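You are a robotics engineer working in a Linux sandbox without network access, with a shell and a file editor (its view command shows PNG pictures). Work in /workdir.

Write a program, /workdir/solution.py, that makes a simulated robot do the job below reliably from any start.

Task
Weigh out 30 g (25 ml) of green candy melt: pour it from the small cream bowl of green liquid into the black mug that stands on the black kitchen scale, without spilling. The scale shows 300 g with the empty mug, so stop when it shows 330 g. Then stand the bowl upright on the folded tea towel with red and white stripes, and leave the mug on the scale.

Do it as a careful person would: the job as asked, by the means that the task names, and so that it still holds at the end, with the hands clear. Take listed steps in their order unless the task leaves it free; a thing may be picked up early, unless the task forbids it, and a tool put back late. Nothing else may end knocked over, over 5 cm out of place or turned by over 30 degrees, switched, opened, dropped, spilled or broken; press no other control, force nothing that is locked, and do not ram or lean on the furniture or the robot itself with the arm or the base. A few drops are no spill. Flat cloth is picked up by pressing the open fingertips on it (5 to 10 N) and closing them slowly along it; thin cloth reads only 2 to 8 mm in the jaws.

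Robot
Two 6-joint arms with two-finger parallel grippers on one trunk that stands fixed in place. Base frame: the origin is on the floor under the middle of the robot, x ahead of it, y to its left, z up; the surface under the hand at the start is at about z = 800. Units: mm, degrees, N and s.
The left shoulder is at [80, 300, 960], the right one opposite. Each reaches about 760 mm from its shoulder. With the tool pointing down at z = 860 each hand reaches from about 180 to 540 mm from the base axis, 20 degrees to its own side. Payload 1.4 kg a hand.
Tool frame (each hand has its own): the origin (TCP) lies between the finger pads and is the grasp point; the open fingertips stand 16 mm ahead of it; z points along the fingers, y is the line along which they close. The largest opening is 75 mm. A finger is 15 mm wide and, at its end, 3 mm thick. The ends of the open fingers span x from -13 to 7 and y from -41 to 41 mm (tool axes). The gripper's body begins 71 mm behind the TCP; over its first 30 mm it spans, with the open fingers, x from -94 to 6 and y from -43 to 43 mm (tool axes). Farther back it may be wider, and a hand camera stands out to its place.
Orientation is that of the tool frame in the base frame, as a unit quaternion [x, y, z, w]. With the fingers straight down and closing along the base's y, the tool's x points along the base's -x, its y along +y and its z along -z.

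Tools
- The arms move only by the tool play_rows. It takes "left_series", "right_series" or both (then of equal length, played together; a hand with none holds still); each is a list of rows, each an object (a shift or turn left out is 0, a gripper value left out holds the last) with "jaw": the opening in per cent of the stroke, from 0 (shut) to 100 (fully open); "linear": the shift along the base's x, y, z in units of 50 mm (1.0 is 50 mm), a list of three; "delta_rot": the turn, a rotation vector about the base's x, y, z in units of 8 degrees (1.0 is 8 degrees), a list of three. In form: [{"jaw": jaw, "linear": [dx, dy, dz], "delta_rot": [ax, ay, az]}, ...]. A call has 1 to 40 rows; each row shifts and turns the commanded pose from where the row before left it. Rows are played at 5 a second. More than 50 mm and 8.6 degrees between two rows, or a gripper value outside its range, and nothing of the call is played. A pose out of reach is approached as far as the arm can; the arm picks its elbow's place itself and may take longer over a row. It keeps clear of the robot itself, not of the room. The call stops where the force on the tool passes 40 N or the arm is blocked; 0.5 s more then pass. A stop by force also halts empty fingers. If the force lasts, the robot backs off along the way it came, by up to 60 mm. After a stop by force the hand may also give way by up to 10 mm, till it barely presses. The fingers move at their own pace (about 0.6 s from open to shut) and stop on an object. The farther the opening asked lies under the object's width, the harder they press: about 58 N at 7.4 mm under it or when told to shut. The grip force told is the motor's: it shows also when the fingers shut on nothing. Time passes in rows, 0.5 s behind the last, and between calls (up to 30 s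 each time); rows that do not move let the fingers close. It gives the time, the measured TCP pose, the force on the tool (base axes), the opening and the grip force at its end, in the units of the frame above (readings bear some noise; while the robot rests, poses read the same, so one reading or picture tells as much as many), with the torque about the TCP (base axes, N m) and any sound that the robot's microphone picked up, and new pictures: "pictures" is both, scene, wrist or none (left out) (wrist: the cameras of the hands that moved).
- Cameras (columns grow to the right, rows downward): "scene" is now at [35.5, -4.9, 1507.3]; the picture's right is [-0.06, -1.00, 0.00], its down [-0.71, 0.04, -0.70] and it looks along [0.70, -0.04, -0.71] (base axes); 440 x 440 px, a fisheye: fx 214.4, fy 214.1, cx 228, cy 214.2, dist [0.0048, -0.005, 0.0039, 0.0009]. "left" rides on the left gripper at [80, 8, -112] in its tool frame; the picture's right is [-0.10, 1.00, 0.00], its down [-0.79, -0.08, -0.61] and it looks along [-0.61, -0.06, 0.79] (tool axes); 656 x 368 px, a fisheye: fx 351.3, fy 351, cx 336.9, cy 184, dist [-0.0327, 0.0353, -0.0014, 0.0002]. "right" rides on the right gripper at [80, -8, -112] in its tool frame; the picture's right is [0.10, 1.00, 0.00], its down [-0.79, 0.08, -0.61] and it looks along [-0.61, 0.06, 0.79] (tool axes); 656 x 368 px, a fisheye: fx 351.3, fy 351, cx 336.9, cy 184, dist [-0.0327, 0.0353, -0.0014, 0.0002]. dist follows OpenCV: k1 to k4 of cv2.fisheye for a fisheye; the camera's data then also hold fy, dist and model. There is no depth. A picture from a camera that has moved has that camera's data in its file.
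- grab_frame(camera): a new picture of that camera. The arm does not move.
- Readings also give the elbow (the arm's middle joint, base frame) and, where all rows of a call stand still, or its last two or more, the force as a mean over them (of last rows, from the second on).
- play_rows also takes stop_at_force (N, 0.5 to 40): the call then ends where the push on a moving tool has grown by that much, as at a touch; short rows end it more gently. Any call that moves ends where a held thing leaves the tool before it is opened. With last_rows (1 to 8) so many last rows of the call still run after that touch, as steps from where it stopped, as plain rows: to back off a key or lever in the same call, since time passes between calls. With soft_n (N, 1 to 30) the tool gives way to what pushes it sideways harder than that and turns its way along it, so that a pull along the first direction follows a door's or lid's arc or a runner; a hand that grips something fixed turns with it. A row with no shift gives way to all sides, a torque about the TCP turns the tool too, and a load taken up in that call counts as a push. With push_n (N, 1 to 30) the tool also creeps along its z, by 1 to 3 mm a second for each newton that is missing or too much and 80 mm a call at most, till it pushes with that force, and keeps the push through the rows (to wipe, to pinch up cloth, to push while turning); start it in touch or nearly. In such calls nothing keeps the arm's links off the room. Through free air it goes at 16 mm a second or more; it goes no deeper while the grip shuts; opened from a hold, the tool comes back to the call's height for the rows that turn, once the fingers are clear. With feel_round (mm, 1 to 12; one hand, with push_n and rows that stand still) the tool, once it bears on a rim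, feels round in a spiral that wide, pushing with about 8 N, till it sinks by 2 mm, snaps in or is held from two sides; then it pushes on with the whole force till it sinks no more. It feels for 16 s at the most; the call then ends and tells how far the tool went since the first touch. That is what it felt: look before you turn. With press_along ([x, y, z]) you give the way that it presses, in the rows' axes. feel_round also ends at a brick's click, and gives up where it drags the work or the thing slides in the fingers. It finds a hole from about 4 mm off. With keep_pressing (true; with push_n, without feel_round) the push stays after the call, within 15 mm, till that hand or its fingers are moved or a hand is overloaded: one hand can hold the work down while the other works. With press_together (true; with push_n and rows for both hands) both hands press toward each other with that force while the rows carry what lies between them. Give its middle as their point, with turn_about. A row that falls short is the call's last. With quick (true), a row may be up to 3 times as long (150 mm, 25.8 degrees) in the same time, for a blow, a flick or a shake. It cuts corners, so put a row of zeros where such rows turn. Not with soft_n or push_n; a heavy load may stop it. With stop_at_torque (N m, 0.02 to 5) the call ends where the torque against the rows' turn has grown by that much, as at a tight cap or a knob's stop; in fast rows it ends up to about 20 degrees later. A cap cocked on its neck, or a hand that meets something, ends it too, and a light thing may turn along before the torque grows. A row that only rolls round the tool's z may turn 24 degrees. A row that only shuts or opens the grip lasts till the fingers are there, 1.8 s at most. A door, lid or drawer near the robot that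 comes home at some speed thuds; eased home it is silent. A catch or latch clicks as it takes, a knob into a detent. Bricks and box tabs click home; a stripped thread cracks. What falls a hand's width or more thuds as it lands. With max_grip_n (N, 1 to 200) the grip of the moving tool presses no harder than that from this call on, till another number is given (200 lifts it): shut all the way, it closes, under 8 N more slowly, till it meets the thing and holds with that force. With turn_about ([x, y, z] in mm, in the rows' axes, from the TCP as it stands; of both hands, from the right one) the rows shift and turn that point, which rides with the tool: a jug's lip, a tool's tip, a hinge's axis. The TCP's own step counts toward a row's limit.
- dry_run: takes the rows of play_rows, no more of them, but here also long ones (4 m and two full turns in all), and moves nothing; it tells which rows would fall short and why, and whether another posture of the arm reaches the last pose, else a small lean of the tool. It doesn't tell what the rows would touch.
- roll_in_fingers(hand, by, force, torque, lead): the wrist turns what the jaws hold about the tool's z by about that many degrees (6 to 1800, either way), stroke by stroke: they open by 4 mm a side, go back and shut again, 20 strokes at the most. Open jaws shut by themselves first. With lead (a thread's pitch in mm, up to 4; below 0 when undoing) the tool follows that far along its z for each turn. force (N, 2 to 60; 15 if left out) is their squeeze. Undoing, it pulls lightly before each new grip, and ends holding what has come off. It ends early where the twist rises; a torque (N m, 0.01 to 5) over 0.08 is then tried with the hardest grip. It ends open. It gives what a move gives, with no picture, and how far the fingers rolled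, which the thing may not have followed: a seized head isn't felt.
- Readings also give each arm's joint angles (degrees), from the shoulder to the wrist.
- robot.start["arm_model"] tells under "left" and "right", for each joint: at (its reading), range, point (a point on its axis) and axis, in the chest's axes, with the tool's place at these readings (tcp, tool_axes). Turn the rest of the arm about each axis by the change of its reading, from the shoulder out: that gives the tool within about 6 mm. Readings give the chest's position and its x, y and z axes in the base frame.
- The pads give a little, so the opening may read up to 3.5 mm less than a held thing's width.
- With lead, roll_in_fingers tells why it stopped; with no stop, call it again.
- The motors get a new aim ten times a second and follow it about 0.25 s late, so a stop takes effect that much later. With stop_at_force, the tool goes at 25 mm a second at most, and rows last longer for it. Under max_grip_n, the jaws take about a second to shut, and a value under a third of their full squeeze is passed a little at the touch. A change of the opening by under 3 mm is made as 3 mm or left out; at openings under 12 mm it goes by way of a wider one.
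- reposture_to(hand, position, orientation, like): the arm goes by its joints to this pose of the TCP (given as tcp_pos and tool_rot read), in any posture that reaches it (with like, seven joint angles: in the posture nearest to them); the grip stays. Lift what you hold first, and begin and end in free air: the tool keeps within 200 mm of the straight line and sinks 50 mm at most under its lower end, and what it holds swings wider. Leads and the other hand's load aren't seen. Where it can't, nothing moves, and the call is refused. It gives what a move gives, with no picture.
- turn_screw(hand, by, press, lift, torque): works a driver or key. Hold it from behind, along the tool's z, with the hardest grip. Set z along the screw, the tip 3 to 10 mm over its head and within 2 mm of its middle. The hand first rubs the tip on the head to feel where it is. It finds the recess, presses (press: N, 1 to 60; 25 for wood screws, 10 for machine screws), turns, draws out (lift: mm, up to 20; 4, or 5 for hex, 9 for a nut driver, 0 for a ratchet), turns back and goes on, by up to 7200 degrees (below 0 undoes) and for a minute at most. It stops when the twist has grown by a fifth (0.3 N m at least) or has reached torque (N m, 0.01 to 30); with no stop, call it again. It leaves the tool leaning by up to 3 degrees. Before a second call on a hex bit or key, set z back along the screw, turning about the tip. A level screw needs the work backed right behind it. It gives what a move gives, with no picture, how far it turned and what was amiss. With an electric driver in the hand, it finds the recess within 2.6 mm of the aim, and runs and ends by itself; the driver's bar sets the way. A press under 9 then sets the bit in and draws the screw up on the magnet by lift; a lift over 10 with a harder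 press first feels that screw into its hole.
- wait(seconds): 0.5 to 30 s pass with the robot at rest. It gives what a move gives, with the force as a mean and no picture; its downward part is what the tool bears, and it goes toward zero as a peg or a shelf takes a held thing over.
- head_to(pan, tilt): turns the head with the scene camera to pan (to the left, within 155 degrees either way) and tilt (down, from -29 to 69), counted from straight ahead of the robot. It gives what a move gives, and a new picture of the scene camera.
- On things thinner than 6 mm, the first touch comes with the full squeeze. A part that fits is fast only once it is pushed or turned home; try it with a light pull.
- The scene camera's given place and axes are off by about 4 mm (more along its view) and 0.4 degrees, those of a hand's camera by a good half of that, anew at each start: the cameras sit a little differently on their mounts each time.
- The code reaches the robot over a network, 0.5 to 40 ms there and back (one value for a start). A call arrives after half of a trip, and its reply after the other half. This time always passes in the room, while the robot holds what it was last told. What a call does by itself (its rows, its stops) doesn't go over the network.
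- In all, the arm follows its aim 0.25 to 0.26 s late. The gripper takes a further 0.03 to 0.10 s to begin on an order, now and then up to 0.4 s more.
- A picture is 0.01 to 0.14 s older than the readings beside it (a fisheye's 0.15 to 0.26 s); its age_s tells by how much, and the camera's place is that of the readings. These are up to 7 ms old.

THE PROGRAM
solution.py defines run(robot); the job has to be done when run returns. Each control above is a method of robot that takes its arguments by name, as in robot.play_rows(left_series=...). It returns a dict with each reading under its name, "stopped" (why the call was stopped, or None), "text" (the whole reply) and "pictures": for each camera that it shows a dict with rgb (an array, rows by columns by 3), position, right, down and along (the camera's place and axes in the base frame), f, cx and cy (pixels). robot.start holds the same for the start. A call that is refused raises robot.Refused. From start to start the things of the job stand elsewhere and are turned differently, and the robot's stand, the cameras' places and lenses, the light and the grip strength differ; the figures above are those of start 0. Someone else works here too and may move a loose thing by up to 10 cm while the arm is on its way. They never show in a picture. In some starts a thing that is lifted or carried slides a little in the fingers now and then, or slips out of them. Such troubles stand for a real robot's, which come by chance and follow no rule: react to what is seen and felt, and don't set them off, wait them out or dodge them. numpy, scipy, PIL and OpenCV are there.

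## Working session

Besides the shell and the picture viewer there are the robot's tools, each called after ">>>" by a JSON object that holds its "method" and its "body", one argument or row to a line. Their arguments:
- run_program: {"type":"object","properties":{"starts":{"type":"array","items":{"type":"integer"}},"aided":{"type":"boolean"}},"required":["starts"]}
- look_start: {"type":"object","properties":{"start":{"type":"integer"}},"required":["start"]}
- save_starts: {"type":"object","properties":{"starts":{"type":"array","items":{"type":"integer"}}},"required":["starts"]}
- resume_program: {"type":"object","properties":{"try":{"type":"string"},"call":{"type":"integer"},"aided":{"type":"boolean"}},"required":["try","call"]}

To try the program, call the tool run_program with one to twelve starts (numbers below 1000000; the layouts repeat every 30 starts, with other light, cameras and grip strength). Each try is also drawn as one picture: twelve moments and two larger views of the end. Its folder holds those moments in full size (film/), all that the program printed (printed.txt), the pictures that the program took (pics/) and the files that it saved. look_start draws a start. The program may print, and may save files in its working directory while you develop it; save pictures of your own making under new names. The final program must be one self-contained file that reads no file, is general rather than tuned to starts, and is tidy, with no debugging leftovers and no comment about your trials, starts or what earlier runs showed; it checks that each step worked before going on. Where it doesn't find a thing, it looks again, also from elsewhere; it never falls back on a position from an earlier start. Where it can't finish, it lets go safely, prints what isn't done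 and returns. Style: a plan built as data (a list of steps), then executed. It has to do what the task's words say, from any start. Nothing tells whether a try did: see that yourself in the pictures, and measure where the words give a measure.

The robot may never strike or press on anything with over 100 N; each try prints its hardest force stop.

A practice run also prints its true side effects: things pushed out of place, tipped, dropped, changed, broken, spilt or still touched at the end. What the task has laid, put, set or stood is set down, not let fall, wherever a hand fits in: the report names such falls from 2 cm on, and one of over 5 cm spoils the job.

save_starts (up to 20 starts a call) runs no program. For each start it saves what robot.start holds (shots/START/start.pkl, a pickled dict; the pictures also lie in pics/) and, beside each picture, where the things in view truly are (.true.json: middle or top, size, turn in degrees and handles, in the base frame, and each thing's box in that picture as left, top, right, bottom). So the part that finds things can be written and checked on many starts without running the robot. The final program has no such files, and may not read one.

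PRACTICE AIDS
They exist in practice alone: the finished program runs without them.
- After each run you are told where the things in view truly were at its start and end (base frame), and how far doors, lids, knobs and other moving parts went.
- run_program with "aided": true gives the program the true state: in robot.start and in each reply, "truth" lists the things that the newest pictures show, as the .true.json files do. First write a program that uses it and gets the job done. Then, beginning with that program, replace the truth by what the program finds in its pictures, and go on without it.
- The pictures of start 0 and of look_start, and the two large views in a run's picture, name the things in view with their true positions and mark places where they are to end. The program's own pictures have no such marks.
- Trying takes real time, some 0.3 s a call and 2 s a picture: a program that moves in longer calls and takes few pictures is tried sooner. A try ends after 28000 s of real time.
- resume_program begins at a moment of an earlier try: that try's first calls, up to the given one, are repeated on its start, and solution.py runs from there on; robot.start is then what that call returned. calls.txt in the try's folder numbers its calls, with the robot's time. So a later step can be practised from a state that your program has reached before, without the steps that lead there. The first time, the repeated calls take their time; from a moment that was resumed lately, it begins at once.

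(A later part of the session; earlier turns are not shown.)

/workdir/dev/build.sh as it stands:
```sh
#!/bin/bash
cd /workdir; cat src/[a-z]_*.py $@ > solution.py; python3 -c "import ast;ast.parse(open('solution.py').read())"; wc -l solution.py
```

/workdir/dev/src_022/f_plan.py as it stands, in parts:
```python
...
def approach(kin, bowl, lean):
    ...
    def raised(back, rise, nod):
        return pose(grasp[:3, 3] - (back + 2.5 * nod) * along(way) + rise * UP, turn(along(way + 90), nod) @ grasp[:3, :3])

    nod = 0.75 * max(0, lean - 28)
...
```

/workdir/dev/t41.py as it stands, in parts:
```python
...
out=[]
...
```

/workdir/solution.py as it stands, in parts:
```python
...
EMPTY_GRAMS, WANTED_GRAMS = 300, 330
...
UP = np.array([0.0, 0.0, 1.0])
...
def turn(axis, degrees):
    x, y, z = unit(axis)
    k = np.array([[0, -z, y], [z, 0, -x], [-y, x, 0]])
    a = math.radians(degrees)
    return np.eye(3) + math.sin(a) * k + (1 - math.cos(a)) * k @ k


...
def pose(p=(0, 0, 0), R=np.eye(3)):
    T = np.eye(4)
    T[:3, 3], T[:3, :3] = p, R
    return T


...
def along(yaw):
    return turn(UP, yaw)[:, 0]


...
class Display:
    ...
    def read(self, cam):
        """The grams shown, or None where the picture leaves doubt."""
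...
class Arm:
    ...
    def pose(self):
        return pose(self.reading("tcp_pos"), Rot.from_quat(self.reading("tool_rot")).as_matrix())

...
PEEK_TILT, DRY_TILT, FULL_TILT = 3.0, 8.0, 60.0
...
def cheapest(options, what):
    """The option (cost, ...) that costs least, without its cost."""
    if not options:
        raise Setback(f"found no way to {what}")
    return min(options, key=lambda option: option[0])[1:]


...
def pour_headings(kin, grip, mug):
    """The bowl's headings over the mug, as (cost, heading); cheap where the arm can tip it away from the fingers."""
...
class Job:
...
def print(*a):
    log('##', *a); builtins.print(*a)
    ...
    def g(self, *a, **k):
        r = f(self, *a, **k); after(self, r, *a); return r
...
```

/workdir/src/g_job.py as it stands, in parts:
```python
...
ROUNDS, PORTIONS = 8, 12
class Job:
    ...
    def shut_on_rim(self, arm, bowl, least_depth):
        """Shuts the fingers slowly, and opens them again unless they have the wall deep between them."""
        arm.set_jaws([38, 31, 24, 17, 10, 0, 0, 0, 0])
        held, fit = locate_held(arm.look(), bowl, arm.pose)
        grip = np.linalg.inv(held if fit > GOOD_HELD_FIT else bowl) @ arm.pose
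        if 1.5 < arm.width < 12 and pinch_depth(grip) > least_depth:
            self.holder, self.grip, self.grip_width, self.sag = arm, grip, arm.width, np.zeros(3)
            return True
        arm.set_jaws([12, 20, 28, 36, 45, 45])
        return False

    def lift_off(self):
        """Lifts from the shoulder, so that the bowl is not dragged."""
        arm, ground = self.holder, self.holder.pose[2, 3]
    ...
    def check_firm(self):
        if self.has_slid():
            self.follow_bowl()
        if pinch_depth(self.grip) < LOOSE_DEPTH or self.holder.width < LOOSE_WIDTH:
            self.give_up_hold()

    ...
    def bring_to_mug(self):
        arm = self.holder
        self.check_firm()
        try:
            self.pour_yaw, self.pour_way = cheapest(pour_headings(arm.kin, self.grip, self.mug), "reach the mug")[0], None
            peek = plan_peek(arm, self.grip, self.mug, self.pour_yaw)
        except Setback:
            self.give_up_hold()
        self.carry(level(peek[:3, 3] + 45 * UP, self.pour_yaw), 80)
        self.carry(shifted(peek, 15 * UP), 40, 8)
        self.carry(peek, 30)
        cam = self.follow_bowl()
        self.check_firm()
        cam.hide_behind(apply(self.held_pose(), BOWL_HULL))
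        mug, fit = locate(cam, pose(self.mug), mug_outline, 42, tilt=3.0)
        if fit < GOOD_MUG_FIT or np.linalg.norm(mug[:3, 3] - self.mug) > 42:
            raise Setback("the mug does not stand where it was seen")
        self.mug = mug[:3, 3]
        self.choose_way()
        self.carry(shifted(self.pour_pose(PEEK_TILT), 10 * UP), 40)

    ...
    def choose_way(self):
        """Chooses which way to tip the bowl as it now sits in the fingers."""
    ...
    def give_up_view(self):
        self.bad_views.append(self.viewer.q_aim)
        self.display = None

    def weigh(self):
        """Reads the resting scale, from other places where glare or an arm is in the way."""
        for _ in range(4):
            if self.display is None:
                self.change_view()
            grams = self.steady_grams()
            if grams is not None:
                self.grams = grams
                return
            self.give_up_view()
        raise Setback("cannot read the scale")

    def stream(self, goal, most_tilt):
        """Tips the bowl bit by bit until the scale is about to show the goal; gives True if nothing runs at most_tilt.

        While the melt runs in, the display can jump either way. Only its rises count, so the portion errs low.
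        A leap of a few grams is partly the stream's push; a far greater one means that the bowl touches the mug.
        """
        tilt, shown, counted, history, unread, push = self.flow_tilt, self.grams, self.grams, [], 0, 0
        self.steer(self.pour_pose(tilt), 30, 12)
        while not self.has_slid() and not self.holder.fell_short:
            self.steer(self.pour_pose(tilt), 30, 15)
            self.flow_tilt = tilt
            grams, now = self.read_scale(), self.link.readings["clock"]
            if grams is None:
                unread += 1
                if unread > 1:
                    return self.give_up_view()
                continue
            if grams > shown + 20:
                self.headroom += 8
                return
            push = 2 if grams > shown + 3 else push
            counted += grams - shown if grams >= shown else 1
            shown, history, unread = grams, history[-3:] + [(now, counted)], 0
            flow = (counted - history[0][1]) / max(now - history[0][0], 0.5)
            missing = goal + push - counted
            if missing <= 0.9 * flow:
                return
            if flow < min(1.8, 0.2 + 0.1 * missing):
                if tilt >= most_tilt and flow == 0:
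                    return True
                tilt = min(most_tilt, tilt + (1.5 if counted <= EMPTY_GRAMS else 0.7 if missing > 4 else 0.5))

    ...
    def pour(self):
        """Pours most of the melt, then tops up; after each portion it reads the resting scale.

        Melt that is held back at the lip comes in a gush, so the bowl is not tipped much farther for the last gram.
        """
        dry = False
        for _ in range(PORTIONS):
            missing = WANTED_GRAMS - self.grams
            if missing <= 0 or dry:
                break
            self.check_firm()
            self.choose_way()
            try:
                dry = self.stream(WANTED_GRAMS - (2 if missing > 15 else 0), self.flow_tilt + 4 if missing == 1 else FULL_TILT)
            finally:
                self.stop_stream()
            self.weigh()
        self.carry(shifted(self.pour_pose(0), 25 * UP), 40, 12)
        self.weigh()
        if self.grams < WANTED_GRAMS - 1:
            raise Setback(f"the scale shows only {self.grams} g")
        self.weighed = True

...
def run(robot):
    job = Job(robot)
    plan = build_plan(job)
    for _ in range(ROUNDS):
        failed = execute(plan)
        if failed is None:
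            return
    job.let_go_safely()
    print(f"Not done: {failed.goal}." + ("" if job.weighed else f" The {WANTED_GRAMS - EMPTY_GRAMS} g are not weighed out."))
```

View /workdir/runs/025_start222/film.png

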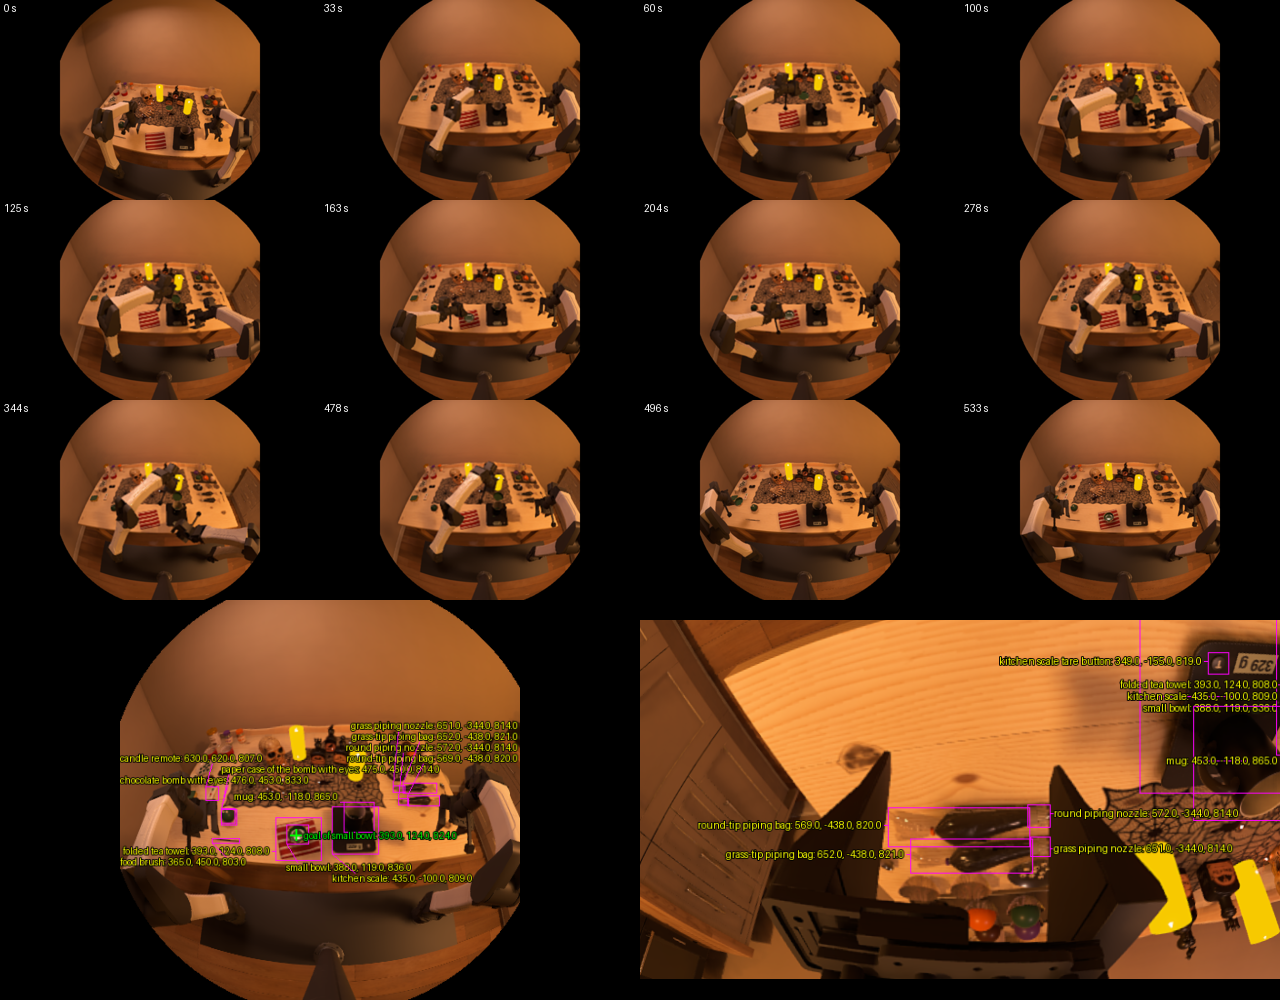

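```bash
cd /workdir; python3 - <<'E'
p='src/g_job.py'; s=open(p).read()
def rep(a,b):
    global s
    assert s.count(a)==1,(a,s.count(a)); s=s.replace(a,b)
rep('''        """Tips the bowl bit by bit until the scale is about to show the goal; gives True if nothing runs at most_tilt.
''','''        """Tips the bowl bit by bit until the scale is about to show the goal. Gives False if nothing runs at most_tilt.
''')
rep('''                    return self.give_up_view()
                continue''','''                    self.give_up_view()
                    break
                continue''')
rep('''                self.headroom += 8
                return
''','''                self.headroom += 8
                break
''')
rep('''            if missing <= 0.9 * flow:
                return
''','''            if missing <= 0.9 * flow:
                break
''')
rep('''                    return True
                tilt = min(most_tilt, tilt + (1.5 if counted <= EMPTY_GRAMS else 0.7 if missing > 4 else 0.5))
''','''                    return False
                tilt = min(most_tilt, tilt + (1.5 if counted <= EMPTY_GRAMS else 0.7 if missing > 4 else 0.5))
        return True
''')
rep('''        dry = False
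        for _ in range(PORTIONS):
            missing = WANTED_GRAMS - self.grams
            if missing <= 0 or dry:
                break
            self.check_firm()
            self.choose_way()
            try:
                dry = self.stream(WANTED_GRAMS - (2 if missing > 15 else 0), self.flow_tilt + 4 if missing == 1 else FULL_TILT)
''','''        runs = True
        for _ in range(PORTIONS):
            missing = WANTED_GRAMS - self.grams
            if missing <= 0 or not runs:
                break
            self.check_firm()
            self.choose_way()
            goal = WANTED_GRAMS - 2 if missing > 15 else WANTED_GRAMS
            try:
                runs = self.stream(goal, self.flow_tilt + 4 if missing == 1 else FULL_TILT)
''')
rep('''            self.pour_yaw, self.pour_way = cheapest(pour_headings(arm.kin, self.grip, self.mug), "reach the mug")[0], None
''','''            self.pour_yaw = cheapest(pour_headings(arm.kin, self.grip, self.mug), "reach the mug")[0]
            self.pour_way = None
''')
rep('''    print(f"Not done: {failed.goal}." + ("" if job.weighed else f" The {WANTED_GRAMS - EMPTY_GRAMS} g are not weighed out."))''',
'''    print(f"Not done: {failed.goal}.")
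    if not job.weighed:
        print(f"The {WANTED_GRAMS - EMPTY_GRAMS} g are not weighed out; the scale last showed {job.grams} g.")''')
open(p,'w').write(s)
E
dev/build.sh; awk 'length>120{print FILENAME": "FNR": "length}' src/*.py; python3 -m pyflakes solution.py 2>&1 | head; python3 - <<'E'
import re
s=open('/workdir/solution.py').read()
for n in set(re.findall(r'^\s*def (\w+)',s,re.M))|set(re.findall(r'\b([A-Z_]{3,})\b',s)):
    if len(re.findall(r'\b'+n+r'\b',s))<2: print('unused',n)
E
```

```text
1424 solution.py
src/d_read.py: 7: 132
src/d_read.py: 8: 132
src/d_read.py: 9: 132
src/d_read.py: 10: 132
src/d_read.py: 11: 132
src/d_read.py: 12: 132
src/d_read.py: 13: 132
src/d_read.py: 14: 132
src/d_read.py: 15: 132
src/d_read.py: 16: 132
src/d_read.py: 17: 132
src/d_read.py: 18: 132
src/d_read.py: 19: 132
src/d_read.py: 20: 132
src/d_read.py: 21: 132
src/d_read.py: 22: 132
src/d_read.py: 23: 132
src/d_read.py: 24: 132
src/f_plan.py: 96: 123
python3.13: No module named pyflakes
unused MORPH_CLOSE
unused MOTION_AFFINE
unused INTER_LINEAR
unused MORPH_OPEN
unused BORDER_REPLICATE
```

```bash
cd /workdir; python3 - <<'E'
p='src/f_plan.py'; s=open(p).read()
a='''        return pose(grasp[:3, 3] - (back + 2.5 * nod) * along(way) + rise * UP, turn(along(way + 90), nod) @ grasp[:3, :3])
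'''
assert s.count(a)==1
s=s.replace(a,'''        p = grasp[:3, 3] - (back + 2.5 * nod) * along(way) + rise * UP
        return pose(p, turn(along(way + 90), nod) @ grasp[:3, :3])
''')
open(p,'w').write(s)
E
dev/build.sh; cp -r src dev/src_026; cp solution.py dev/solution_026.py; grep -nE 'open\(|pickle|import |truth|FAKE|log\(' solution.py; tail -62 solution.py
```

```text
1425 solution.py
6:import collections
7:import copy
8:import functools
9:import itertools
10:import math
12:import cv2
13:import numpy as np
14:from scipy.spatial.transform import Rotation as Rot
201:    return np.log(cv2.GaussianBlur(rgb.astype(np.float32), (0, 0), blur) + 12)
480:    yellow = top.colour[..., 1] > np.maximum(math.log(150), top.colour[..., 2] + 0.9)
        else:
            print(f"Done: the scale shows {self.grams} g and the bowl stands on the towel.")

    def let_go_safely(self):
        """Stands a held bowl on the towel, or else where it came from, and takes the hands away."""
        for action in (self.park_free_hands, lambda: self.holder and self.set_on_towel(),
                       lambda: self.holder and self.put_back(), self.park_free_hands):
            try:
                action()
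            except Setback as setback:
                print(f"While letting go: {setback}.")


Step = collections.namedtuple("Step", "goal action needed", defaults=[lambda: True])


def build_plan(job):
    def unweighed():
        return not job.weighed

    def holding():
        return job.holder

    return [
        Step("take the free hands out of the way", job.park_free_hands),
        Step("hold the bowl out of the view", job.hold_aside, holding),
        Step("find the bowl, the scale, the mug and the towel", job.survey),
        Step("pick up the bowl", job.pick_up, job.bowl_is_wanted),
        Step("bring the bowl over the mug", job.bring_to_mug, unweighed),
        Step("read the scale", job.weigh, unweighed),
        Step(f"pour until the scale shows {WANTED_GRAMS} g", job.pour, unweighed),
        Step("take the watching hand away", job.park_free_hands),
        Step("stand the bowl on the towel", job.set_on_towel, holding),
        Step("take the hands away", job.park_free_hands),
        Step("look at the result", job.survey),
        Step("check the result", job.check_result),
    ]


def execute(plan):
    """Runs the steps that are still needed, and gives the one that failed, or None."""
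    for step in plan:
        try:
            if step.needed():
                step.action()
        except Setback as setback:
            print(f"Could not {step.goal}: {setback}.")
            return step
    return None


def run(robot):
    job = Job(robot)
    plan = build_plan(job)
    for _ in range(ROUNDS):
        failed = execute(plan)
        if failed is None:
            return
    job.let_go_safely()
    print(f"Not done: {failed.goal}.")
    if not job.weighed:
        print(f"The {WANTED_GRAMS - EMPTY_GRAMS} g are not weighed out; the scale last showed {job.grams} g.")
```

>>> {"method": "run_program", "body": {
  "starts": [1021,1022,1026,1029,1031,1033,1034,1035,1036,1038]
}}

```text
start 1021: the program ran to its end; ended at 263 s after 239 calls; force stops 0; side effects: none; picture: runs/026_start1021/film.png
truly, at the start (base frame, mm): small bowl middle [710.0, 47.0, 820.0], turned 106.0 degrees; mug middle [403.0, -168.0, 865.0], turned -90.0 degrees; folded tea towel middle [381.0, 138.0, 808.0], turned -150.0 degrees; right eye of the bomb middle [424.0, 393.0, 866.0], turned -136.0 degrees; left eye of the bomb middle [422.0, 411.0, 866.0], turned -99.0 degrees; chocolate bomb with eyes middle [426.0, 403.0, 833.0], turned -110.0 degrees; paper case of the bomb with eyes middle [425.0, 400.0, 814.0], turned -90.0 degrees; food brush middle [315.0, 400.0, 803.0], turned -90.0 degrees; kitchen scale tare button middle [299.0, -205.0, 819.0], slid to -0.0 (shut 0.0, open 2.0); kitchen scale middle [385.0, -150.0, 809.0], turned -90.0 degrees; round-tip piping bag middle [519.0, -488.0, 820.0]; grass piping nozzle middle [601.0, -394.0, 814.0], turned -177.0 degrees; skeleton hand ornament middle [648.0, 218.0, 821.0], turned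 -90.0 degrees; grass-tip piping bag middle [602.0, -488.0, 821.0]; short flameless candle middle [698.0, -188.0, 875.0], turned -50.0 degrees; remote off button middle [566.0, 570.0, 815.0], slid to -0.0 (shut 0.0, open 2.0)
truly, at the end (base frame, mm): small bowl middle [362.0, 139.0, 836.0], turned 76.0 degrees; mug middle [403.0, -168.0, 865.0], turned -90.0 degrees; folded tea towel middle [381.0, 138.0, 808.0], turned -150.0 degrees; food brush middle [315.0, 400.0, 803.0], turned -90.0 degrees; chocolate bomb with eyes middle [426.0, 403.0, 833.0], turned -110.0 degrees; paper case of the bomb with eyes middle [425.0, 400.0, 814.0], turned -90.0 degrees; kitchen scale tare button middle [299.0, -205.0, 819.0], slid to -0.0 (shut 0.0, open 2.0); round piping nozzle middle [522.0, -394.0, 814.0], turned -4.0 degrees; round-tip piping bag middle [519.0, -488.0, 820.0]; kitchen scale middle [385.0, -150.0, 809.0], turned -90.0 degrees; grass piping nozzle middle [601.0, -394.0, 814.0], turned -177.0 degrees; grass-tip piping bag middle [602.0, -488.0, 821.0]; candle remote middle [580.0, 570.0, 807.0], turned -90.0 degrees; skeleton hand ornament middle [648.0, 218.0, 821.0], turned -90.0 degrees; teaspoon middle [580.0, -670.0, 807.0], turned 0.0 degrees
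truly, parts that move: kitchen scale tare button slides from 0 (shut) to 2 (open) mm: -0 at the start, -0 to -0 on the way, -0 at the end; remote off button slides from 0 (shut) to 2 (open) mm: -0 at the start, -0 to -0 on the way, -0 at the end; remote on button slides from 0 (shut) to 2 (open) mm: -0 at the start, -0 to -0 on the way, -0 at the end
Could not pick up the bowl: the fingers did not get astride the rim.
Done: the scale shows 330 g and the bowl stands on the towel.

start 1022: the program ran to its end; ended at 240 s after 219 calls; force stops 0; side effects: none; picture: runs/026_start1022/film.png
truly, at the start (base frame, mm): small bowl middle [650.0, -77.0, 820.0], turned 27.0 degrees; mug middle [353.0, -268.0, 865.0], turned -90.0 degrees; folded tea towel middle [300.0, 51.0, 808.0], turned 122.0 degrees; right eye of the bomb middle [374.0, 293.0, 866.0], turned -136.0 degrees; left eye of the bomb middle [372.0, 311.0, 866.0], turned -99.0 degrees; chocolate bomb with eyes middle [376.0, 303.0, 833.0], turned -110.0 degrees; paper case of the bomb with eyes middle [375.0, 300.0, 814.0], turned -90.0 degrees; short flameless candle middle [648.0, -288.0, 875.0], turned -50.0 degrees; food brush middle [265.0, 300.0, 803.0], turned -90.0 degrees; kitchen scale middle [335.0, -250.0, 809.0], turned -90.0 degrees; round piping nozzle middle [472.0, -494.0, 814.0], turned -4.0 degrees; grass piping nozzle middle [551.0, -494.0, 814.0], turned -177.0 degrees; remote off button middle [516.0, 470.0, 815.0], slid to -0.0 (shut 0.0, open 2.0); candle remote middle [530.0, 470.0, 807.0], turned -90.0 degrees; remote on button middle [551.0, 470.0, 815.0], slid to -0.0 (shut 0.0, open 2.0); candy eye middle [631.0, -498.0, 806.0], turned 40.0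 degrees
truly, at the end (base frame, mm): small bowl middle [302.0, 70.0, 836.0], turned 67.0 degrees; mug middle [353.0, -268.0, 865.0], turned -90.0 degrees; folded tea towel middle [300.0, 51.0, 808.0], turned 122.0 degrees; chocolate bomb with eyes middle [376.0, 303.0, 833.0], turned -110.0 degrees; kitchen scale tare button middle [249.0, -305.0, 819.0], slid to -0.0 (shut 0.0, open 2.0); paper case of the bomb with eyes middle [375.0, 300.0, 814.0], turned -90.0 degrees; food brush middle [265.0, 300.0, 803.0], turned -90.0 degrees; kitchen scale middle [335.0, -250.0, 809.0], turned -90.0 degrees; round piping nozzle middle [472.0, -494.0, 814.0], turned -4.0 degrees; candle remote middle [530.0, 470.0, 807.0], turned -90.0 degrees; round-tip piping bag middle [469.0, -588.0, 820.0]; grass piping nozzle middle [551.0, -494.0, 814.0], turned -177.0 degrees; sponge middle [495.0, 620.0, 816.0]; grass-tip piping bag middle [552.0, -588.0, 821.0]; soiled paper case middle [610.0, 525.0, 814.0], turned -50.0 degrees; short flameless candle middle [648.0, -288.0, 875.0], turned -50.0 degrees
truly, parts that move: remote off button slides from 0 (shut) to 2 (open) mm: -0 at the start, -0 to -0 on the way, -0 at the end; remote on button slides from 0 (shut) to 2 (open) mm: -0 at the start, -0 to -0 on the way, -0 at the end; kitchen scale tare button slides from 0 (shut) to 2 (open) mm: -0 at the start, -0 to -0 on the way, -0 at the end; dial turns from 0 (shut) to 355 (open) degrees: 0 at the start, 0 to 0 on the way, 0 at the end
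Done: the scale shows 331 g and the bowl stands on the towel.

start 1026: the program ran to its end; ended at 222 s after 208 calls; force stops 0; side effects: none; picture: runs/026_start1026/film.png
truly, at the start (base frame, mm): small bowl middle [708.0, -76.0, 820.0], turned 106.0 degrees; mug middle [403.0, -268.0, 865.0], turned -90.0 degrees; folded tea towel middle [328.0, -41.0, 808.0], turned -5.0 degrees; left eye of the bomb middle [422.0, 311.0, 866.0], turned -99.0 degrees; right eye of the bomb middle [424.0, 293.0, 866.0], turned -136.0 degrees; chocolate bomb with eyes middle [426.0, 303.0, 833.0], turned -110.0 degrees; kitchen scale tare button middle [299.0, -305.0, 819.0], slid to -0.0 (shut 0.0, open 2.0); paper case of the bomb with eyes middle [425.0, 300.0, 814.0], turned -90.0 degrees; food brush middle [315.0, 300.0, 803.0], turned -90.0 degrees; kitchen scale middle [385.0, -250.0, 809.0], turned -90.0 degrees; remote off button middle [566.0, 470.0, 815.0], slid to -0.0 (shut 0.0, open 2.0); candle remote middle [580.0, 470.0, 807.0], turned -90.0 degrees; remote on button middle [601.0, 470.0, 815.0], slid to -0.0 (shut 0.0, open 2.0); skeleton hand ornament middle [648.0, 118.0, 821.0], turned -90.0 degrees; soiled paper case middle [660.0, 525.0, 814.0], turned -50.0 degrees; sponge middle [545.0, 620.0, 816.0]
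truly, at the end (base frame, mm): small bowl middle [331.0, -32.0, 836.0], turned 150.0 degrees; mug middle [403.0, -268.0, 865.0], turned -90.0 degrees; folded tea towel middle [328.0, -41.0, 808.0], turned -5.0 degrees; kitchen scale tare button middle [299.0, -305.0, 819.0], slid to -0.0 (shut 0.0, open 2.0); food brush middle [315.0, 300.0, 803.0], turned -90.0 degrees; chocolate bomb with eyes middle [426.0, 303.0, 833.0], turned -110.0 degrees; paper case of the bomb with eyes middle [425.0, 300.0, 814.0], turned -90.0 degrees; kitchen scale middle [385.0, -250.0, 809.0], turned -90.0 degrees; round piping nozzle middle [522.0, -494.0, 814.0], turned -4.0 degrees; round-tip piping bag middle [519.0, -588.0, 820.0]; candle remote middle [580.0, 470.0, 807.0], turned -90.0 degrees; grass piping nozzle middle [601.0, -494.0, 814.0], turned -177.0 degrees; grass-tip piping bag middle [602.0, -588.0, 821.0]; soiled paper case middle [660.0, 525.0, 814.0], turned -50.0 degrees; short flameless candle middle [698.0, -288.0, 875.0], turned -50.0 degrees
truly, parts that move: kitchen scale tare button slides from 0 (shut) to 2 (open) mm: -0 at the start, -0 to -0 on the way, -0 at the end; remote off button slides from 0 (shut) to 2 (open) mm: -0 at the start, -0 to -0 on the way, -0 at the end; remote on button slides from 0 (shut) to 2 (open) mm: -0 at the start, -0 to -0 on the way, -0 at the end
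Done: the scale shows 330 g and the bowl stands on the towel.

start 1029: the program ran to its end; ended at 221 s after 211 calls; force stops 0; side effects: none; picture: runs/026_start1029/film.png
truly, at the start (base frame, mm): small bowl middle [653.0, -96.0, 820.0], turned -88.0 degrees; mug middle [353.0, -268.0, 865.0], turned -90.0 degrees; folded tea towel middle [319.0, -26.0, 808.0], turned -122.0 degrees; right eye of the bomb middle [374.0, 293.0, 866.0], turned -136.0 degrees; left eye of the bomb middle [372.0, 311.0, 866.0], turned -99.0 degrees; chocolate bomb with eyes middle [376.0, 303.0, 833.0], turned -110.0 degrees; paper case of the bomb with eyes middle [375.0, 300.0, 814.0], turned -90.0 degrees; short flameless candle middle [648.0, -288.0, 875.0], turned -50.0 degrees; food brush middle [265.0, 300.0, 803.0], turned -90.0 degrees; kitchen scale middle [335.0, -250.0, 809.0], turned -90.0 degrees; round piping nozzle middle [472.0, -494.0, 814.0], turned -4.0 degrees; grass piping nozzle middle [551.0, -494.0, 814.0], turned -177.0 degrees; remote off button middle [516.0, 470.0, 815.0], slid to -0.0 (shut 0.0, open 2.0); candle remote middle [530.0, 470.0, 807.0], turned -90.0 degrees; candy eye middle [631.0, -498.0, 806.0], turned 40.0 degrees; candy eye middle [651.0, -490.0, 806.0], turned -170.0 degrees
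truly, at the end (base frame, mm): small bowl middle [317.0, -30.0, 836.0], turned -60.0 degrees; mug middle [353.0, -268.0, 865.0], turned -90.0 degrees; folded tea towel middle [319.0, -26.0, 808.0], turned -122.0 degrees; kitchen scale tare button middle [249.0, -305.0, 819.0], slid to -0.0 (shut 0.0, open 2.0); chocolate bomb with eyes middle [376.0, 303.0, 833.0], turned -110.0 degrees; paper case of the bomb with eyes middle [375.0, 300.0, 814.0], turned -90.0 degrees; food brush middle [265.0, 300.0, 803.0], turned -90.0 degrees; kitchen scale middle [335.0, -250.0, 809.0], turned -90.0 degrees; round piping nozzle middle [472.0, -494.0, 814.0], turned -4.0 degrees; candle remote middle [530.0, 470.0, 807.0], turned -90.0 degrees; round-tip piping bag middle [469.0, -588.0, 820.0]; grass piping nozzle middle [551.0, -494.0, 814.0], turned -177.0 degrees; sponge middle [495.0, 620.0, 816.0]; grass-tip piping bag middle [552.0, -588.0, 821.0]; soiled paper case middle [610.0, 525.0, 814.0], turned -50.0 degrees; short flameless candle middle [648.0, -288.0, 875.0], turned -50.0 degrees
truly, parts that move: remote off button slides from 0 (shut) to 2 (open) mm: -0 at the start, -0 to -0 on the way, -0 at the end; kitchen scale tare button slides from 0 (shut) to 2 (open) mm: -0 at the start, -0 to -0 on the way, -0 at the end
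Done: the scale shows 330 g and the bowl stands on the towel.

start 1031: the program ran to its end; ended at 222 s after 223 calls; force stops 0; side effects: none; picture: runs/026_start1031/film.png
truly, at the start (base frame, mm): small bowl middle [690.0, 28.0, 820.0], turned 26.0 degrees; mug middle [403.0, -168.0, 865.0], turned -90.0 degrees; folded tea towel middle [321.0, 66.0, 808.0], turned -144.0 degrees; right eye of the bomb middle [424.0, 393.0, 866.0], turned -136.0 degrees; left eye of the bomb middle [422.0, 411.0, 866.0], turned -99.0 degrees; chocolate bomb with eyes middle [426.0, 403.0, 833.0], turned -110.0 degrees; paper case of the bomb with eyes middle [425.0, 400.0, 814.0], turned -90.0 degrees; food brush middle [315.0, 400.0, 803.0], turned -90.0 degrees; kitchen scale tare button middle [299.0, -205.0, 819.0], slid to -0.0 (shut 0.0, open 2.0); kitchen scale middle [385.0, -150.0, 809.0], turned -90.0 degrees; round piping nozzle middle [522.0, -394.0, 814.0], turned -4.0 degrees; round-tip piping bag middle [519.0, -488.0, 820.0]; grass piping nozzle middle [601.0, -394.0, 814.0], turned -177.0 degrees; skeleton hand ornament middle [648.0, 218.0, 821.0], turned -90.0 degrees; grass-tip piping bag middle [602.0, -488.0, 821.0]; short flameless candle middle [698.0, -188.0, 875.0], turned -50.0 degrees
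truly, at the end (base frame, mm): small bowl middle [317.0, 50.0, 836.0], turned -32.0 degrees; mug middle [403.0, -168.0, 865.0], turned -90.0 degrees; folded tea towel middle [321.0, 66.0, 808.0], turned -144.0 degrees; food brush middle [315.0, 400.0, 803.0], turned -90.0 degrees; chocolate bomb with eyes middle [426.0, 403.0, 833.0], turned -110.0 degrees; paper case of the bomb with eyes middle [425.0, 400.0, 814.0], turned -90.0 degrees; kitchen scale tare button middle [299.0, -205.0, 819.0], slid to -0.0 (shut 0.0, open 2.0); round piping nozzle middle [522.0, -394.0, 814.0], turned -4.0 degrees; round-tip piping bag middle [519.0, -488.0, 820.0]; kitchen scale middle [385.0, -150.0, 809.0], turned -90.0 degrees; grass piping nozzle middle [601.0, -394.0, 814.0], turned -177.0 degrees; grass-tip piping bag middle [602.0, -488.0, 821.0]; candle remote middle [580.0, 570.0, 807.0], turned -90.0 degrees; skeleton hand ornament middle [648.0, 218.0, 821.0], turned -90.0 degrees; eye dish middle [705.0, -410.0, 807.0], turned -90.0 degrees
truly, parts that move: kitchen scale tare button slides from 0 (shut) to 2 (open) mm: -0 at the start, -0 to -0 on the way, -0 at the end; remote off button slides from 0 (shut) to 2 (open) mm: -0 at the start, -0 to -0 on the way, -0 at the end
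Done: the scale shows 330 g and the bowl stands on the towel.

start 1033: the program ran to its end; ended at 398 s after 330 calls; force stops 0; side effects: none; picture: runs/026_start1033/film.png
truly, at the start (base frame, mm): small bowl middle [691.0, 8.0, 820.0], turned 11.0 degrees; mug middle [503.0, -118.0, 865.0], turned -90.0 degrees; folded tea towel middle [435.0, 210.0, 808.0], turned -20.0 degrees; kitchen scale tare button middle [399.0, -155.0, 819.0], slid to -0.0 (shut 0.0, open 2.0); food brush middle [415.0, 450.0, 803.0], turned -90.0 degrees; chocolate bomb with eyes middle [526.0, 453.0, 833.0], turned -110.0 degrees; paper case of the bomb with eyes middle [525.0, 450.0, 814.0], turned -90.0 degrees; kitchen scale middle [485.0, -100.0, 809.0], turned -90.0 degrees; round-tip piping bag middle [619.0, -438.0, 820.0]; grass piping nozzle middle [701.0, -344.0, 814.0], turned -177.0 degrees; grass-tip piping bag middle [702.0, -438.0, 821.0]; skeleton hand ornament middle [748.0, 268.0, 821.0], turned -90.0 degrees; eye dish middle [805.0, -360.0, 807.0], turned -90.0 degrees; remote off button middle [666.0, 620.0, 815.0], slid to -0.0 (shut 0.0, open 2.0); candle remote middle [680.0, 620.0, 807.0], turned -90.0 degrees; short flameless candle middle [798.0, -138.0, 875.0], turned -50.0 degrees
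truly, at the end (base frame, mm): small bowl middle [445.0, 215.0, 836.0], turned 7.0 degrees; mug middle [503.0, -118.0, 865.0], turned -90.0 degrees; folded tea towel middle [435.0, 210.0, 808.0], turned -20.0 degrees; food brush middle [415.0, 450.0, 803.0], turned -90.0 degrees; chocolate bomb with eyes middle [526.0, 453.0, 833.0], turned -110.0 degrees; paper case of the bomb with eyes middle [525.0, 450.0, 814.0], turned -90.0 degrees; kitchen scale tare button middle [399.0, -155.0, 819.0], slid to -0.0 (shut 0.0, open 2.0); round-tip piping bag middle [619.0, -438.0, 820.0]; round piping nozzle middle [622.0, -344.0, 814.0], turned -4.0 degrees; kitchen scale middle [485.0, -100.0, 809.0], turned -90.0 degrees; grass-tip piping bag middle [702.0, -438.0, 821.0]; grass piping nozzle middle [701.0, -344.0, 814.0], turned -177.0 degrees
truly, parts that move: kitchen scale tare button slides from 0 (shut) to 2 (open) mm: -0 at the start, -0 to -0 on the way, -0 at the end; remote off button slides from 0 (shut) to 2 (open) mm: -0 at the start, -0 to -0 on the way, -0 at the end
Could not pour until the scale shows 330 g: the hold was no longer good, so the bowl was put down.
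Could not stand the bowl on the towel: found no way to set the bowl down.
Could not stand the bowl on the towel: found no way to set the bowl down.
Could not stand the bowl on the towel: found no way to set the bowl down.
Could not stand the bowl on the towel: found no way to set the bowl down.
Could not stand the bowl on the towel: found no way to set the bowl down.
Could not stand the bowl on the towel: found no way to set the bowl down.
Could not stand the bowl on the towel: found no way to set the bowl down.
While letting go: found no way to set the bowl down.
Not done: stand the bowl on the towel.

start 1034: the program ran to its end; ended at 250 s after 233 calls; force stops 0; side effects: none; picture: runs/026_start1034/film.png
truly, at the start (base frame, mm): small bowl middle [685.0, 58.0, 820.0], turned 122.0 degrees; mug middle [403.0, -168.0, 865.0], turned -90.0 degrees; folded tea towel middle [357.0, 195.0, 808.0], turned 57.0 degrees; right eye of the bomb middle [424.0, 393.0, 866.0], turned -136.0 degrees; left eye of the bomb middle [422.0, 411.0, 866.0], turned -99.0 degrees; chocolate bomb with eyes middle [426.0, 403.0, 833.0], turned -110.0 degrees; paper case of the bomb with eyes middle [425.0, 400.0, 814.0], turned -90.0 degrees; food brush middle [315.0, 400.0, 803.0], turned -90.0 degrees; kitchen scale tare button middle [299.0, -205.0, 819.0], slid to -0.0 (shut 0.0, open 2.0); kitchen scale middle [385.0, -150.0, 809.0], turned -90.0 degrees; round-tip piping bag middle [519.0, -488.0, 820.0]; grass piping nozzle middle [601.0, -394.0, 814.0], turned -177.0 degrees; skeleton hand ornament middle [648.0, 218.0, 821.0], turned -90.0 degrees; grass-tip piping bag middle [602.0, -488.0, 821.0]; short flameless candle middle [698.0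, -188.0, 875.0], turned -50.0 degrees; remote off button middle [566.0, 570.0, 815.0], slid to -0.0 (shut 0.0, open 2.0)
truly, at the end (base frame, mm): small bowl middle [363.0, 181.0, 836.0], turned 93.0 degrees; mug middle [403.0, -168.0, 865.0], turned -90.0 degrees; folded tea towel middle [357.0, 195.0, 808.0], turned 58.0 degrees; food brush middle [315.0, 400.0, 803.0], turned -90.0 degrees; chocolate bomb with eyes middle [426.0, 403.0, 833.0], turned -110.0 degrees; paper case of the bomb with eyes middle [425.0, 400.0, 814.0], turned -90.0 degrees; kitchen scale tare button middle [299.0, -205.0, 819.0], slid to -0.0 (shut 0.0, open 2.0); round piping nozzle middle [522.0, -394.0, 814.0], turned -4.0 degrees; round-tip piping bag middle [519.0, -488.0, 820.0]; kitchen scale middle [385.0, -150.0, 809.0], turned -90.0 degrees; grass piping nozzle middle [601.0, -394.0, 814.0], turned -177.0 degrees; grass-tip piping bag middle [602.0, -488.0, 821.0]; candle remote middle [580.0, 570.0, 807.0], turned -90.0 degrees; skeleton hand ornament middle [648.0, 218.0, 821.0], turned -90.0 degrees
truly, parts that move: kitchen scale tare button slides from 0 (shut) to 2 (open) mm: -0 at the start, -0 to -0 on the way, -0 at the end; remote off button slides from 0 (shut) to 2 (open) mm: -0 at the start, -0 to -0 on the way, -0 at the end; remote on button slides from 0 (shut) to 2 (open) mm: -0 at the start, -0 to -0 on the way, -0 at the end; right table drawer slides from 0 (shut) to 360 (open) mm: 0 at the start, 0 to 0 on the way, 0 at the end
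Done: the scale shows 330 g and the bowl stands on the towel.

start 1035: the program ran to its end; ended at 402 s after 324 calls; force stops 0; side effects: none; picture: runs/026_start1035/film.png
truly, at the start (base frame, mm): small bowl middle [587.0, -118.0, 820.0], turned -172.0 degrees; mug middle [353.0, -218.0, 865.0], turned -90.0 degrees; folded tea towel middle [311.0, 70.0, 808.0], turned 163.0 degrees; right eye of the bomb middle [374.0, 343.0, 866.0], turned -136.0 degrees; left eye of the bomb middle [372.0, 361.0, 866.0], turned -99.0 degrees; chocolate bomb with eyes middle [376.0, 353.0, 833.0], turned -110.0 degrees; paper case of the bomb with eyes middle [375.0, 350.0, 814.0], turned -90.0 degrees; kitchen scale middle [335.0, -200.0, 809.0], turned -90.0 degrees; food brush middle [265.0, 350.0, 803.0], turned -90.0 degrees; kitchen scale tare button middle [249.0, -255.0, 819.0], slid to -0.0 (shut 0.0, open 2.0); round piping nozzle middle [472.0, -444.0, 814.0], turned -4.0 degrees; grass piping nozzle middle [551.0, -444.0, 814.0], turned -177.0 degrees; skeleton hand ornament middle [598.0, 168.0, 821.0], turned -90.0 degrees; short flameless candle middle [648.0, -238.0, 875.0], turned -50.0 degrees; round-tip piping bag middle [469.0, -538.0, 820.0]; remote off button middle [516.0, 520.0, 815.0], slid to -0.0 (shut 0.0, open 2.0)
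truly, at the end (base frame, mm): small bowl middle [308.0, 71.0, 836.0], turned -168.0 degrees; mug middle [353.0, -218.0, 865.0], turned -90.0 degrees; folded tea towel middle [311.0, 70.0, 808.0], turned 163.0 degrees; chocolate bomb with eyes middle [376.0, 353.0, 833.0], turned -110.0 degrees; food brush middle [265.0, 350.0, 803.0], turned -90.0 degrees; paper case of the bomb with eyes middle [375.0, 350.0, 814.0], turned -90.0 degrees; kitchen scale tare button middle [249.0, -255.0, 819.0], slid to -0.0 (shut 0.0, open 2.0); round piping nozzle middle [472.0, -444.0, 814.0], turned -4.0 degrees; kitchen scale middle [335.0, -200.0, 809.0], turned -90.0 degrees; round-tip piping bag middle [469.0, -538.0, 820.0]; grass piping nozzle middle [551.0, -444.0, 814.0], turned -177.0 degrees; candle remote middle [530.0, 520.0, 807.0], turned -90.0 degrees; grass-tip piping bag middle [552.0, -538.0, 821.0]; short flameless candle middle [648.0, -238.0, 875.0], turned -50.0 degrees; soiled paper case middle [610.0, 575.0, 814.0], turned -50.0 degrees; eye dish middle [655.0, -460.0, 807.0], turned -90.0 degrees
truly, parts that move: kitchen scale tare button slides from 0 (shut) to 2 (open) mm: -0 at the start, -0 to -0 on the way, -0 at the end; remote off button slides from 0 (shut) to 2 (open) mm: -0 at the start, -0 to -0 on the way, -0 at the end; remote on button slides from 0 (shut) to 2 (open) mm: -0 at the start, -0 to -0 on the way, -0 at the end
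Could not pour until the scale shows 330 g: the hold was no longer good, so the bowl was put down.
Could not pick up the bowl: the bowl does not stand where it was seen.
Could not pick up the bowl: the bowl does not stand where it was seen.
Done: the scale shows 330 g and the bowl stands on the towel.

start 1036: the program ran to its end; ended at 262 s after 240 calls; force stops 0; side effects: none; picture: runs/026_start1036/film.png
truly, at the start (base frame, mm): small bowl middle [711.0, 107.0, 820.0], turned 26.0 degrees; mug middle [453.0, -118.0, 865.0], turned -90.0 degrees; folded tea towel middle [381.0, 103.0, 808.0], turned -106.0 degrees; right eye of the bomb middle [474.0, 443.0, 866.0], turned -136.0 degrees; kitchen scale tare button middle [349.0, -155.0, 819.0], slid to -0.0 (shut 0.0, open 2.0); food brush middle [365.0, 450.0, 803.0], turned -90.0 degrees; left eye of the bomb middle [472.0, 461.0, 866.0], turned -99.0 degrees; chocolate bomb with eyes middle [476.0, 453.0, 833.0], turned -110.0 degrees; paper case of the bomb with eyes middle [475.0, 450.0, 814.0], turned -90.0 degrees; round piping nozzle middle [572.0, -344.0, 814.0], turned -4.0 degrees; kitchen scale middle [435.0, -100.0, 809.0], turned -90.0 degrees; round-tip piping bag middle [569.0, -438.0, 820.0]; grass piping nozzle middle [651.0, -344.0, 814.0], turned -177.0 degrees; grass-tip piping bag middle [652.0, -438.0, 821.0]; skeleton hand ornament middle [698.0, 268.0, 821.0], turned -90.0 degrees; eye dish middle [755.0, -360.0, 807.0], turned -90.0 degrees
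truly, at the end (base frame, mm): small bowl middle [395.0, 94.0, 836.0], turned 1.0 degrees; mug middle [453.0, -118.0, 865.0], turned -90.0 degrees; folded tea towel middle [381.0, 103.0, 808.0], turned -106.0 degrees; food brush middle [365.0, 450.0, 803.0], turned -90.0 degrees; chocolate bomb with eyes middle [476.0, 453.0, 833.0], turned -110.0 degrees; paper case of the bomb with eyes middle [475.0, 450.0, 814.0], turned -90.0 degrees; kitchen scale tare button middle [349.0, -155.0, 819.0], slid to -0.0 (shut 0.0, open 2.0); round-tip piping bag middle [569.0, -438.0, 820.0]; round piping nozzle middle [572.0, -344.0, 814.0], turned -4.0 degrees; kitchen scale middle [435.0, -100.0, 809.0], turned -90.0 degrees; grass-tip piping bag middle [652.0, -438.0, 821.0]; grass piping nozzle middle [651.0, -344.0, 814.0], turned -177.0 degrees; candle remote middle [630.0, 620.0, 807.0], turned -90.0 degrees
truly, parts that move: kitchen scale tare button slides from 0 (shut) to 2 (open) mm: -0 at the start, -0 to -0 on the way, -0 at the end; remote off button slides from 0 (shut) to 2 (open) mm: -0 at the start, -0 to -0 on the way, -0 at the end
Done: the scale shows 331 g and the bowl stands on the towel.

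start 1038: the program ran to its end; ended at 220 s after 208 calls; force stops 0; side effects: none; picture: runs/026_start1038/film.png
truly, at the start (base frame, mm): small bowl middle [681.0, -119.0, 820.0], turned 178.0 degrees; mug middle [453.0, -218.0, 865.0], turned -90.0 degrees; folded tea towel middle [423.0, 101.0, 808.0], turned -93.0 degrees; right eye of the bomb middle [474.0, 343.0, 866.0], turned -136.0 degrees; kitchen scale tare button middle [349.0, -255.0, 819.0], slid to -0.0 (shut 0.0, open 2.0); food brush middle [365.0, 350.0, 803.0], turned -90.0 degrees; chocolate bomb with eyes middle [476.0, 353.0, 833.0], turned -110.0 degrees; paper case of the bomb with eyes middle [475.0, 350.0, 814.0], turned -90.0 degrees; kitchen scale middle [435.0, -200.0, 809.0], turned -90.0 degrees; round piping nozzle middle [572.0, -444.0, 814.0], turned -4.0 degrees; round-tip piping bag middle [569.0, -538.0, 820.0]; grass piping nozzle middle [651.0, -444.0, 814.0], turned -177.0 degrees; remote off button middle [616.0, 520.0, 815.0], slid to -0.0 (shut 0.0, open 2.0); candle remote middle [630.0, 520.0, 807.0], turned -90.0 degrees; skeleton hand ornament middle [698.0, 168.0, 821.0], turned -90.0 degrees; remote on button middle [651.0, 520.0, 815.0], slid to -0.0 (shut 0.0, open 2.0)
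truly, at the end (base frame, mm): small bowl middle [416.0, 110.0, 836.0], turned -149.0 degrees; mug middle [453.0, -218.0, 865.0], turned -90.0 degrees; folded tea towel middle [423.0, 101.0, 808.0], turned -93.0 degrees; food brush middle [365.0, 350.0, 803.0], turned -90.0 degrees; left eye of the bomb middle [472.0, 361.0, 866.0], turned -99.0 degrees; right eye of the bomb middle [474.0, 343.0, 866.0], turned -136.0 degrees; kitchen scale tare button middle [349.0, -255.0, 819.0], slid to -0.0 (shut 0.0, open 2.0); chocolate bomb with eyes middle [476.0, 353.0, 833.0], turned -110.0 degrees; paper case of the bomb with eyes middle [475.0, 350.0, 814.0], turned -90.0 degrees; kitchen scale middle [435.0, -200.0, 809.0], turned -90.0 degrees; round piping nozzle middle [572.0, -444.0, 814.0], turned -4.0 degrees; round-tip piping bag middle [569.0, -538.0, 820.0]; remote off button middle [616.0, 520.0, 815.0], slid to -0.0 (shut 0.0, open 2.0); grass piping nozzle middle [651.0, -444.0, 814.0], turned -177.0 degrees; candle remote middle [630.0, 520.0, 807.0], turned -90.0 degrees; grass-tip piping bag middle [652.0, -538.0, 821.0]
truly, parts that move: kitchen scale tare button slides from 0 (shut) to 2 (open) mm: -0 at the start, -0 to -0 on the way, -0 at the end; remote off button slides from 0 (shut) to 2 (open) mm: -0 at the start, -0 to -0 on the way, -0 at the end; remote on button slides from 0 (shut) to 2 (open) mm: -0 at the start, -0 to -0 on the way, -0 at the end
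Done: the scale shows 330 g and the bowl stands on the towel.
```

```bash
cd /workdir; dev/build.sh dev/wrap.py; head -c 1500 runs/026_start1033/calls.txt; ls runs/026_start1033
```

```text
1491 solution.py
1 2.8 s play_rows
2 5.3 s play_rows
3 7.8 s play_rows
4 10.3 s play_rows
5 11.5 s head_to
6 20.5 s play_rows
7 22.4 s play_rows
8 23.4 s wait
9 23.4 s grab_frame
10 27.9 s play_rows
11 28.9 s wait
12 28.9 s grab_frame
13 31.7 s play_rows
14 32.7 s wait
15 32.7 s grab_frame
16 33.8 s play_rows
17 34.8 s wait
18 34.8 s grab_frame
19 37.7 s play_rows
20 38.7 s wait
21 38.8 s grab_frame
22 42.4 s play_rows
23 43.7 s play_rows
24 44.8 s wait
25 44.8 s grab_frame
26 48.8 s play_rows
27 49.8 s wait
28 49.8 s grab_frame
29 54.0 s play_rows
30 55.7 s play_rows
31 57.2 s play_rows
32 58.2 s wait
33 58.2 s grab_frame
34 63.9 s play_rows
35 73.1 s play_rows
36 75.2 s play_rows
37 76.8 s wait
38 76.8 s grab_frame
39 78.5 s wait
40 78.5 s grab_frame
41 79.6 s wait
42 79.6 s grab_frame
43 89.0 s play_rows
44 91.1 s play_rows
45 93.6 s play_rows
46 93.7 s grab_frame
47 94.7 s wait
48 94.7 s grab_frame
49 101.1 s play_rows
50 104.4 s play_rows
51 104.4 s grab_frame
52 106.6 s play_rows
53 107.5 s play_rows
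54 108.5 s play_rows
55 109.4 s play_rows
56 110.3 s play_rows
57 111.2 s play_rows
58 112.2 s play_rows
59 113.1 s play_rows
60 114.0 s play_rows
61 115.0 s play_rows
62 115.9 s play_rows
63 116.8 s play_rows
64 119.1 s play_rows
65 121.7 s play_rows
66 124.2 s play_rows
67 126.9 s play_rows
68 128.4 s play_rows
69 129.5 s head_to
70 141.1 s play_rows
71 143.1 s play_rows
72 144.1 s wait
73 144.1 s grab_frame
74 147.8 s play_rows
75 148.8 s wait
76 148.8 s grab_frame
77 151.8 s play_rows
7calls.txt
film
film.png
pics
printed.txt
solution.py
```

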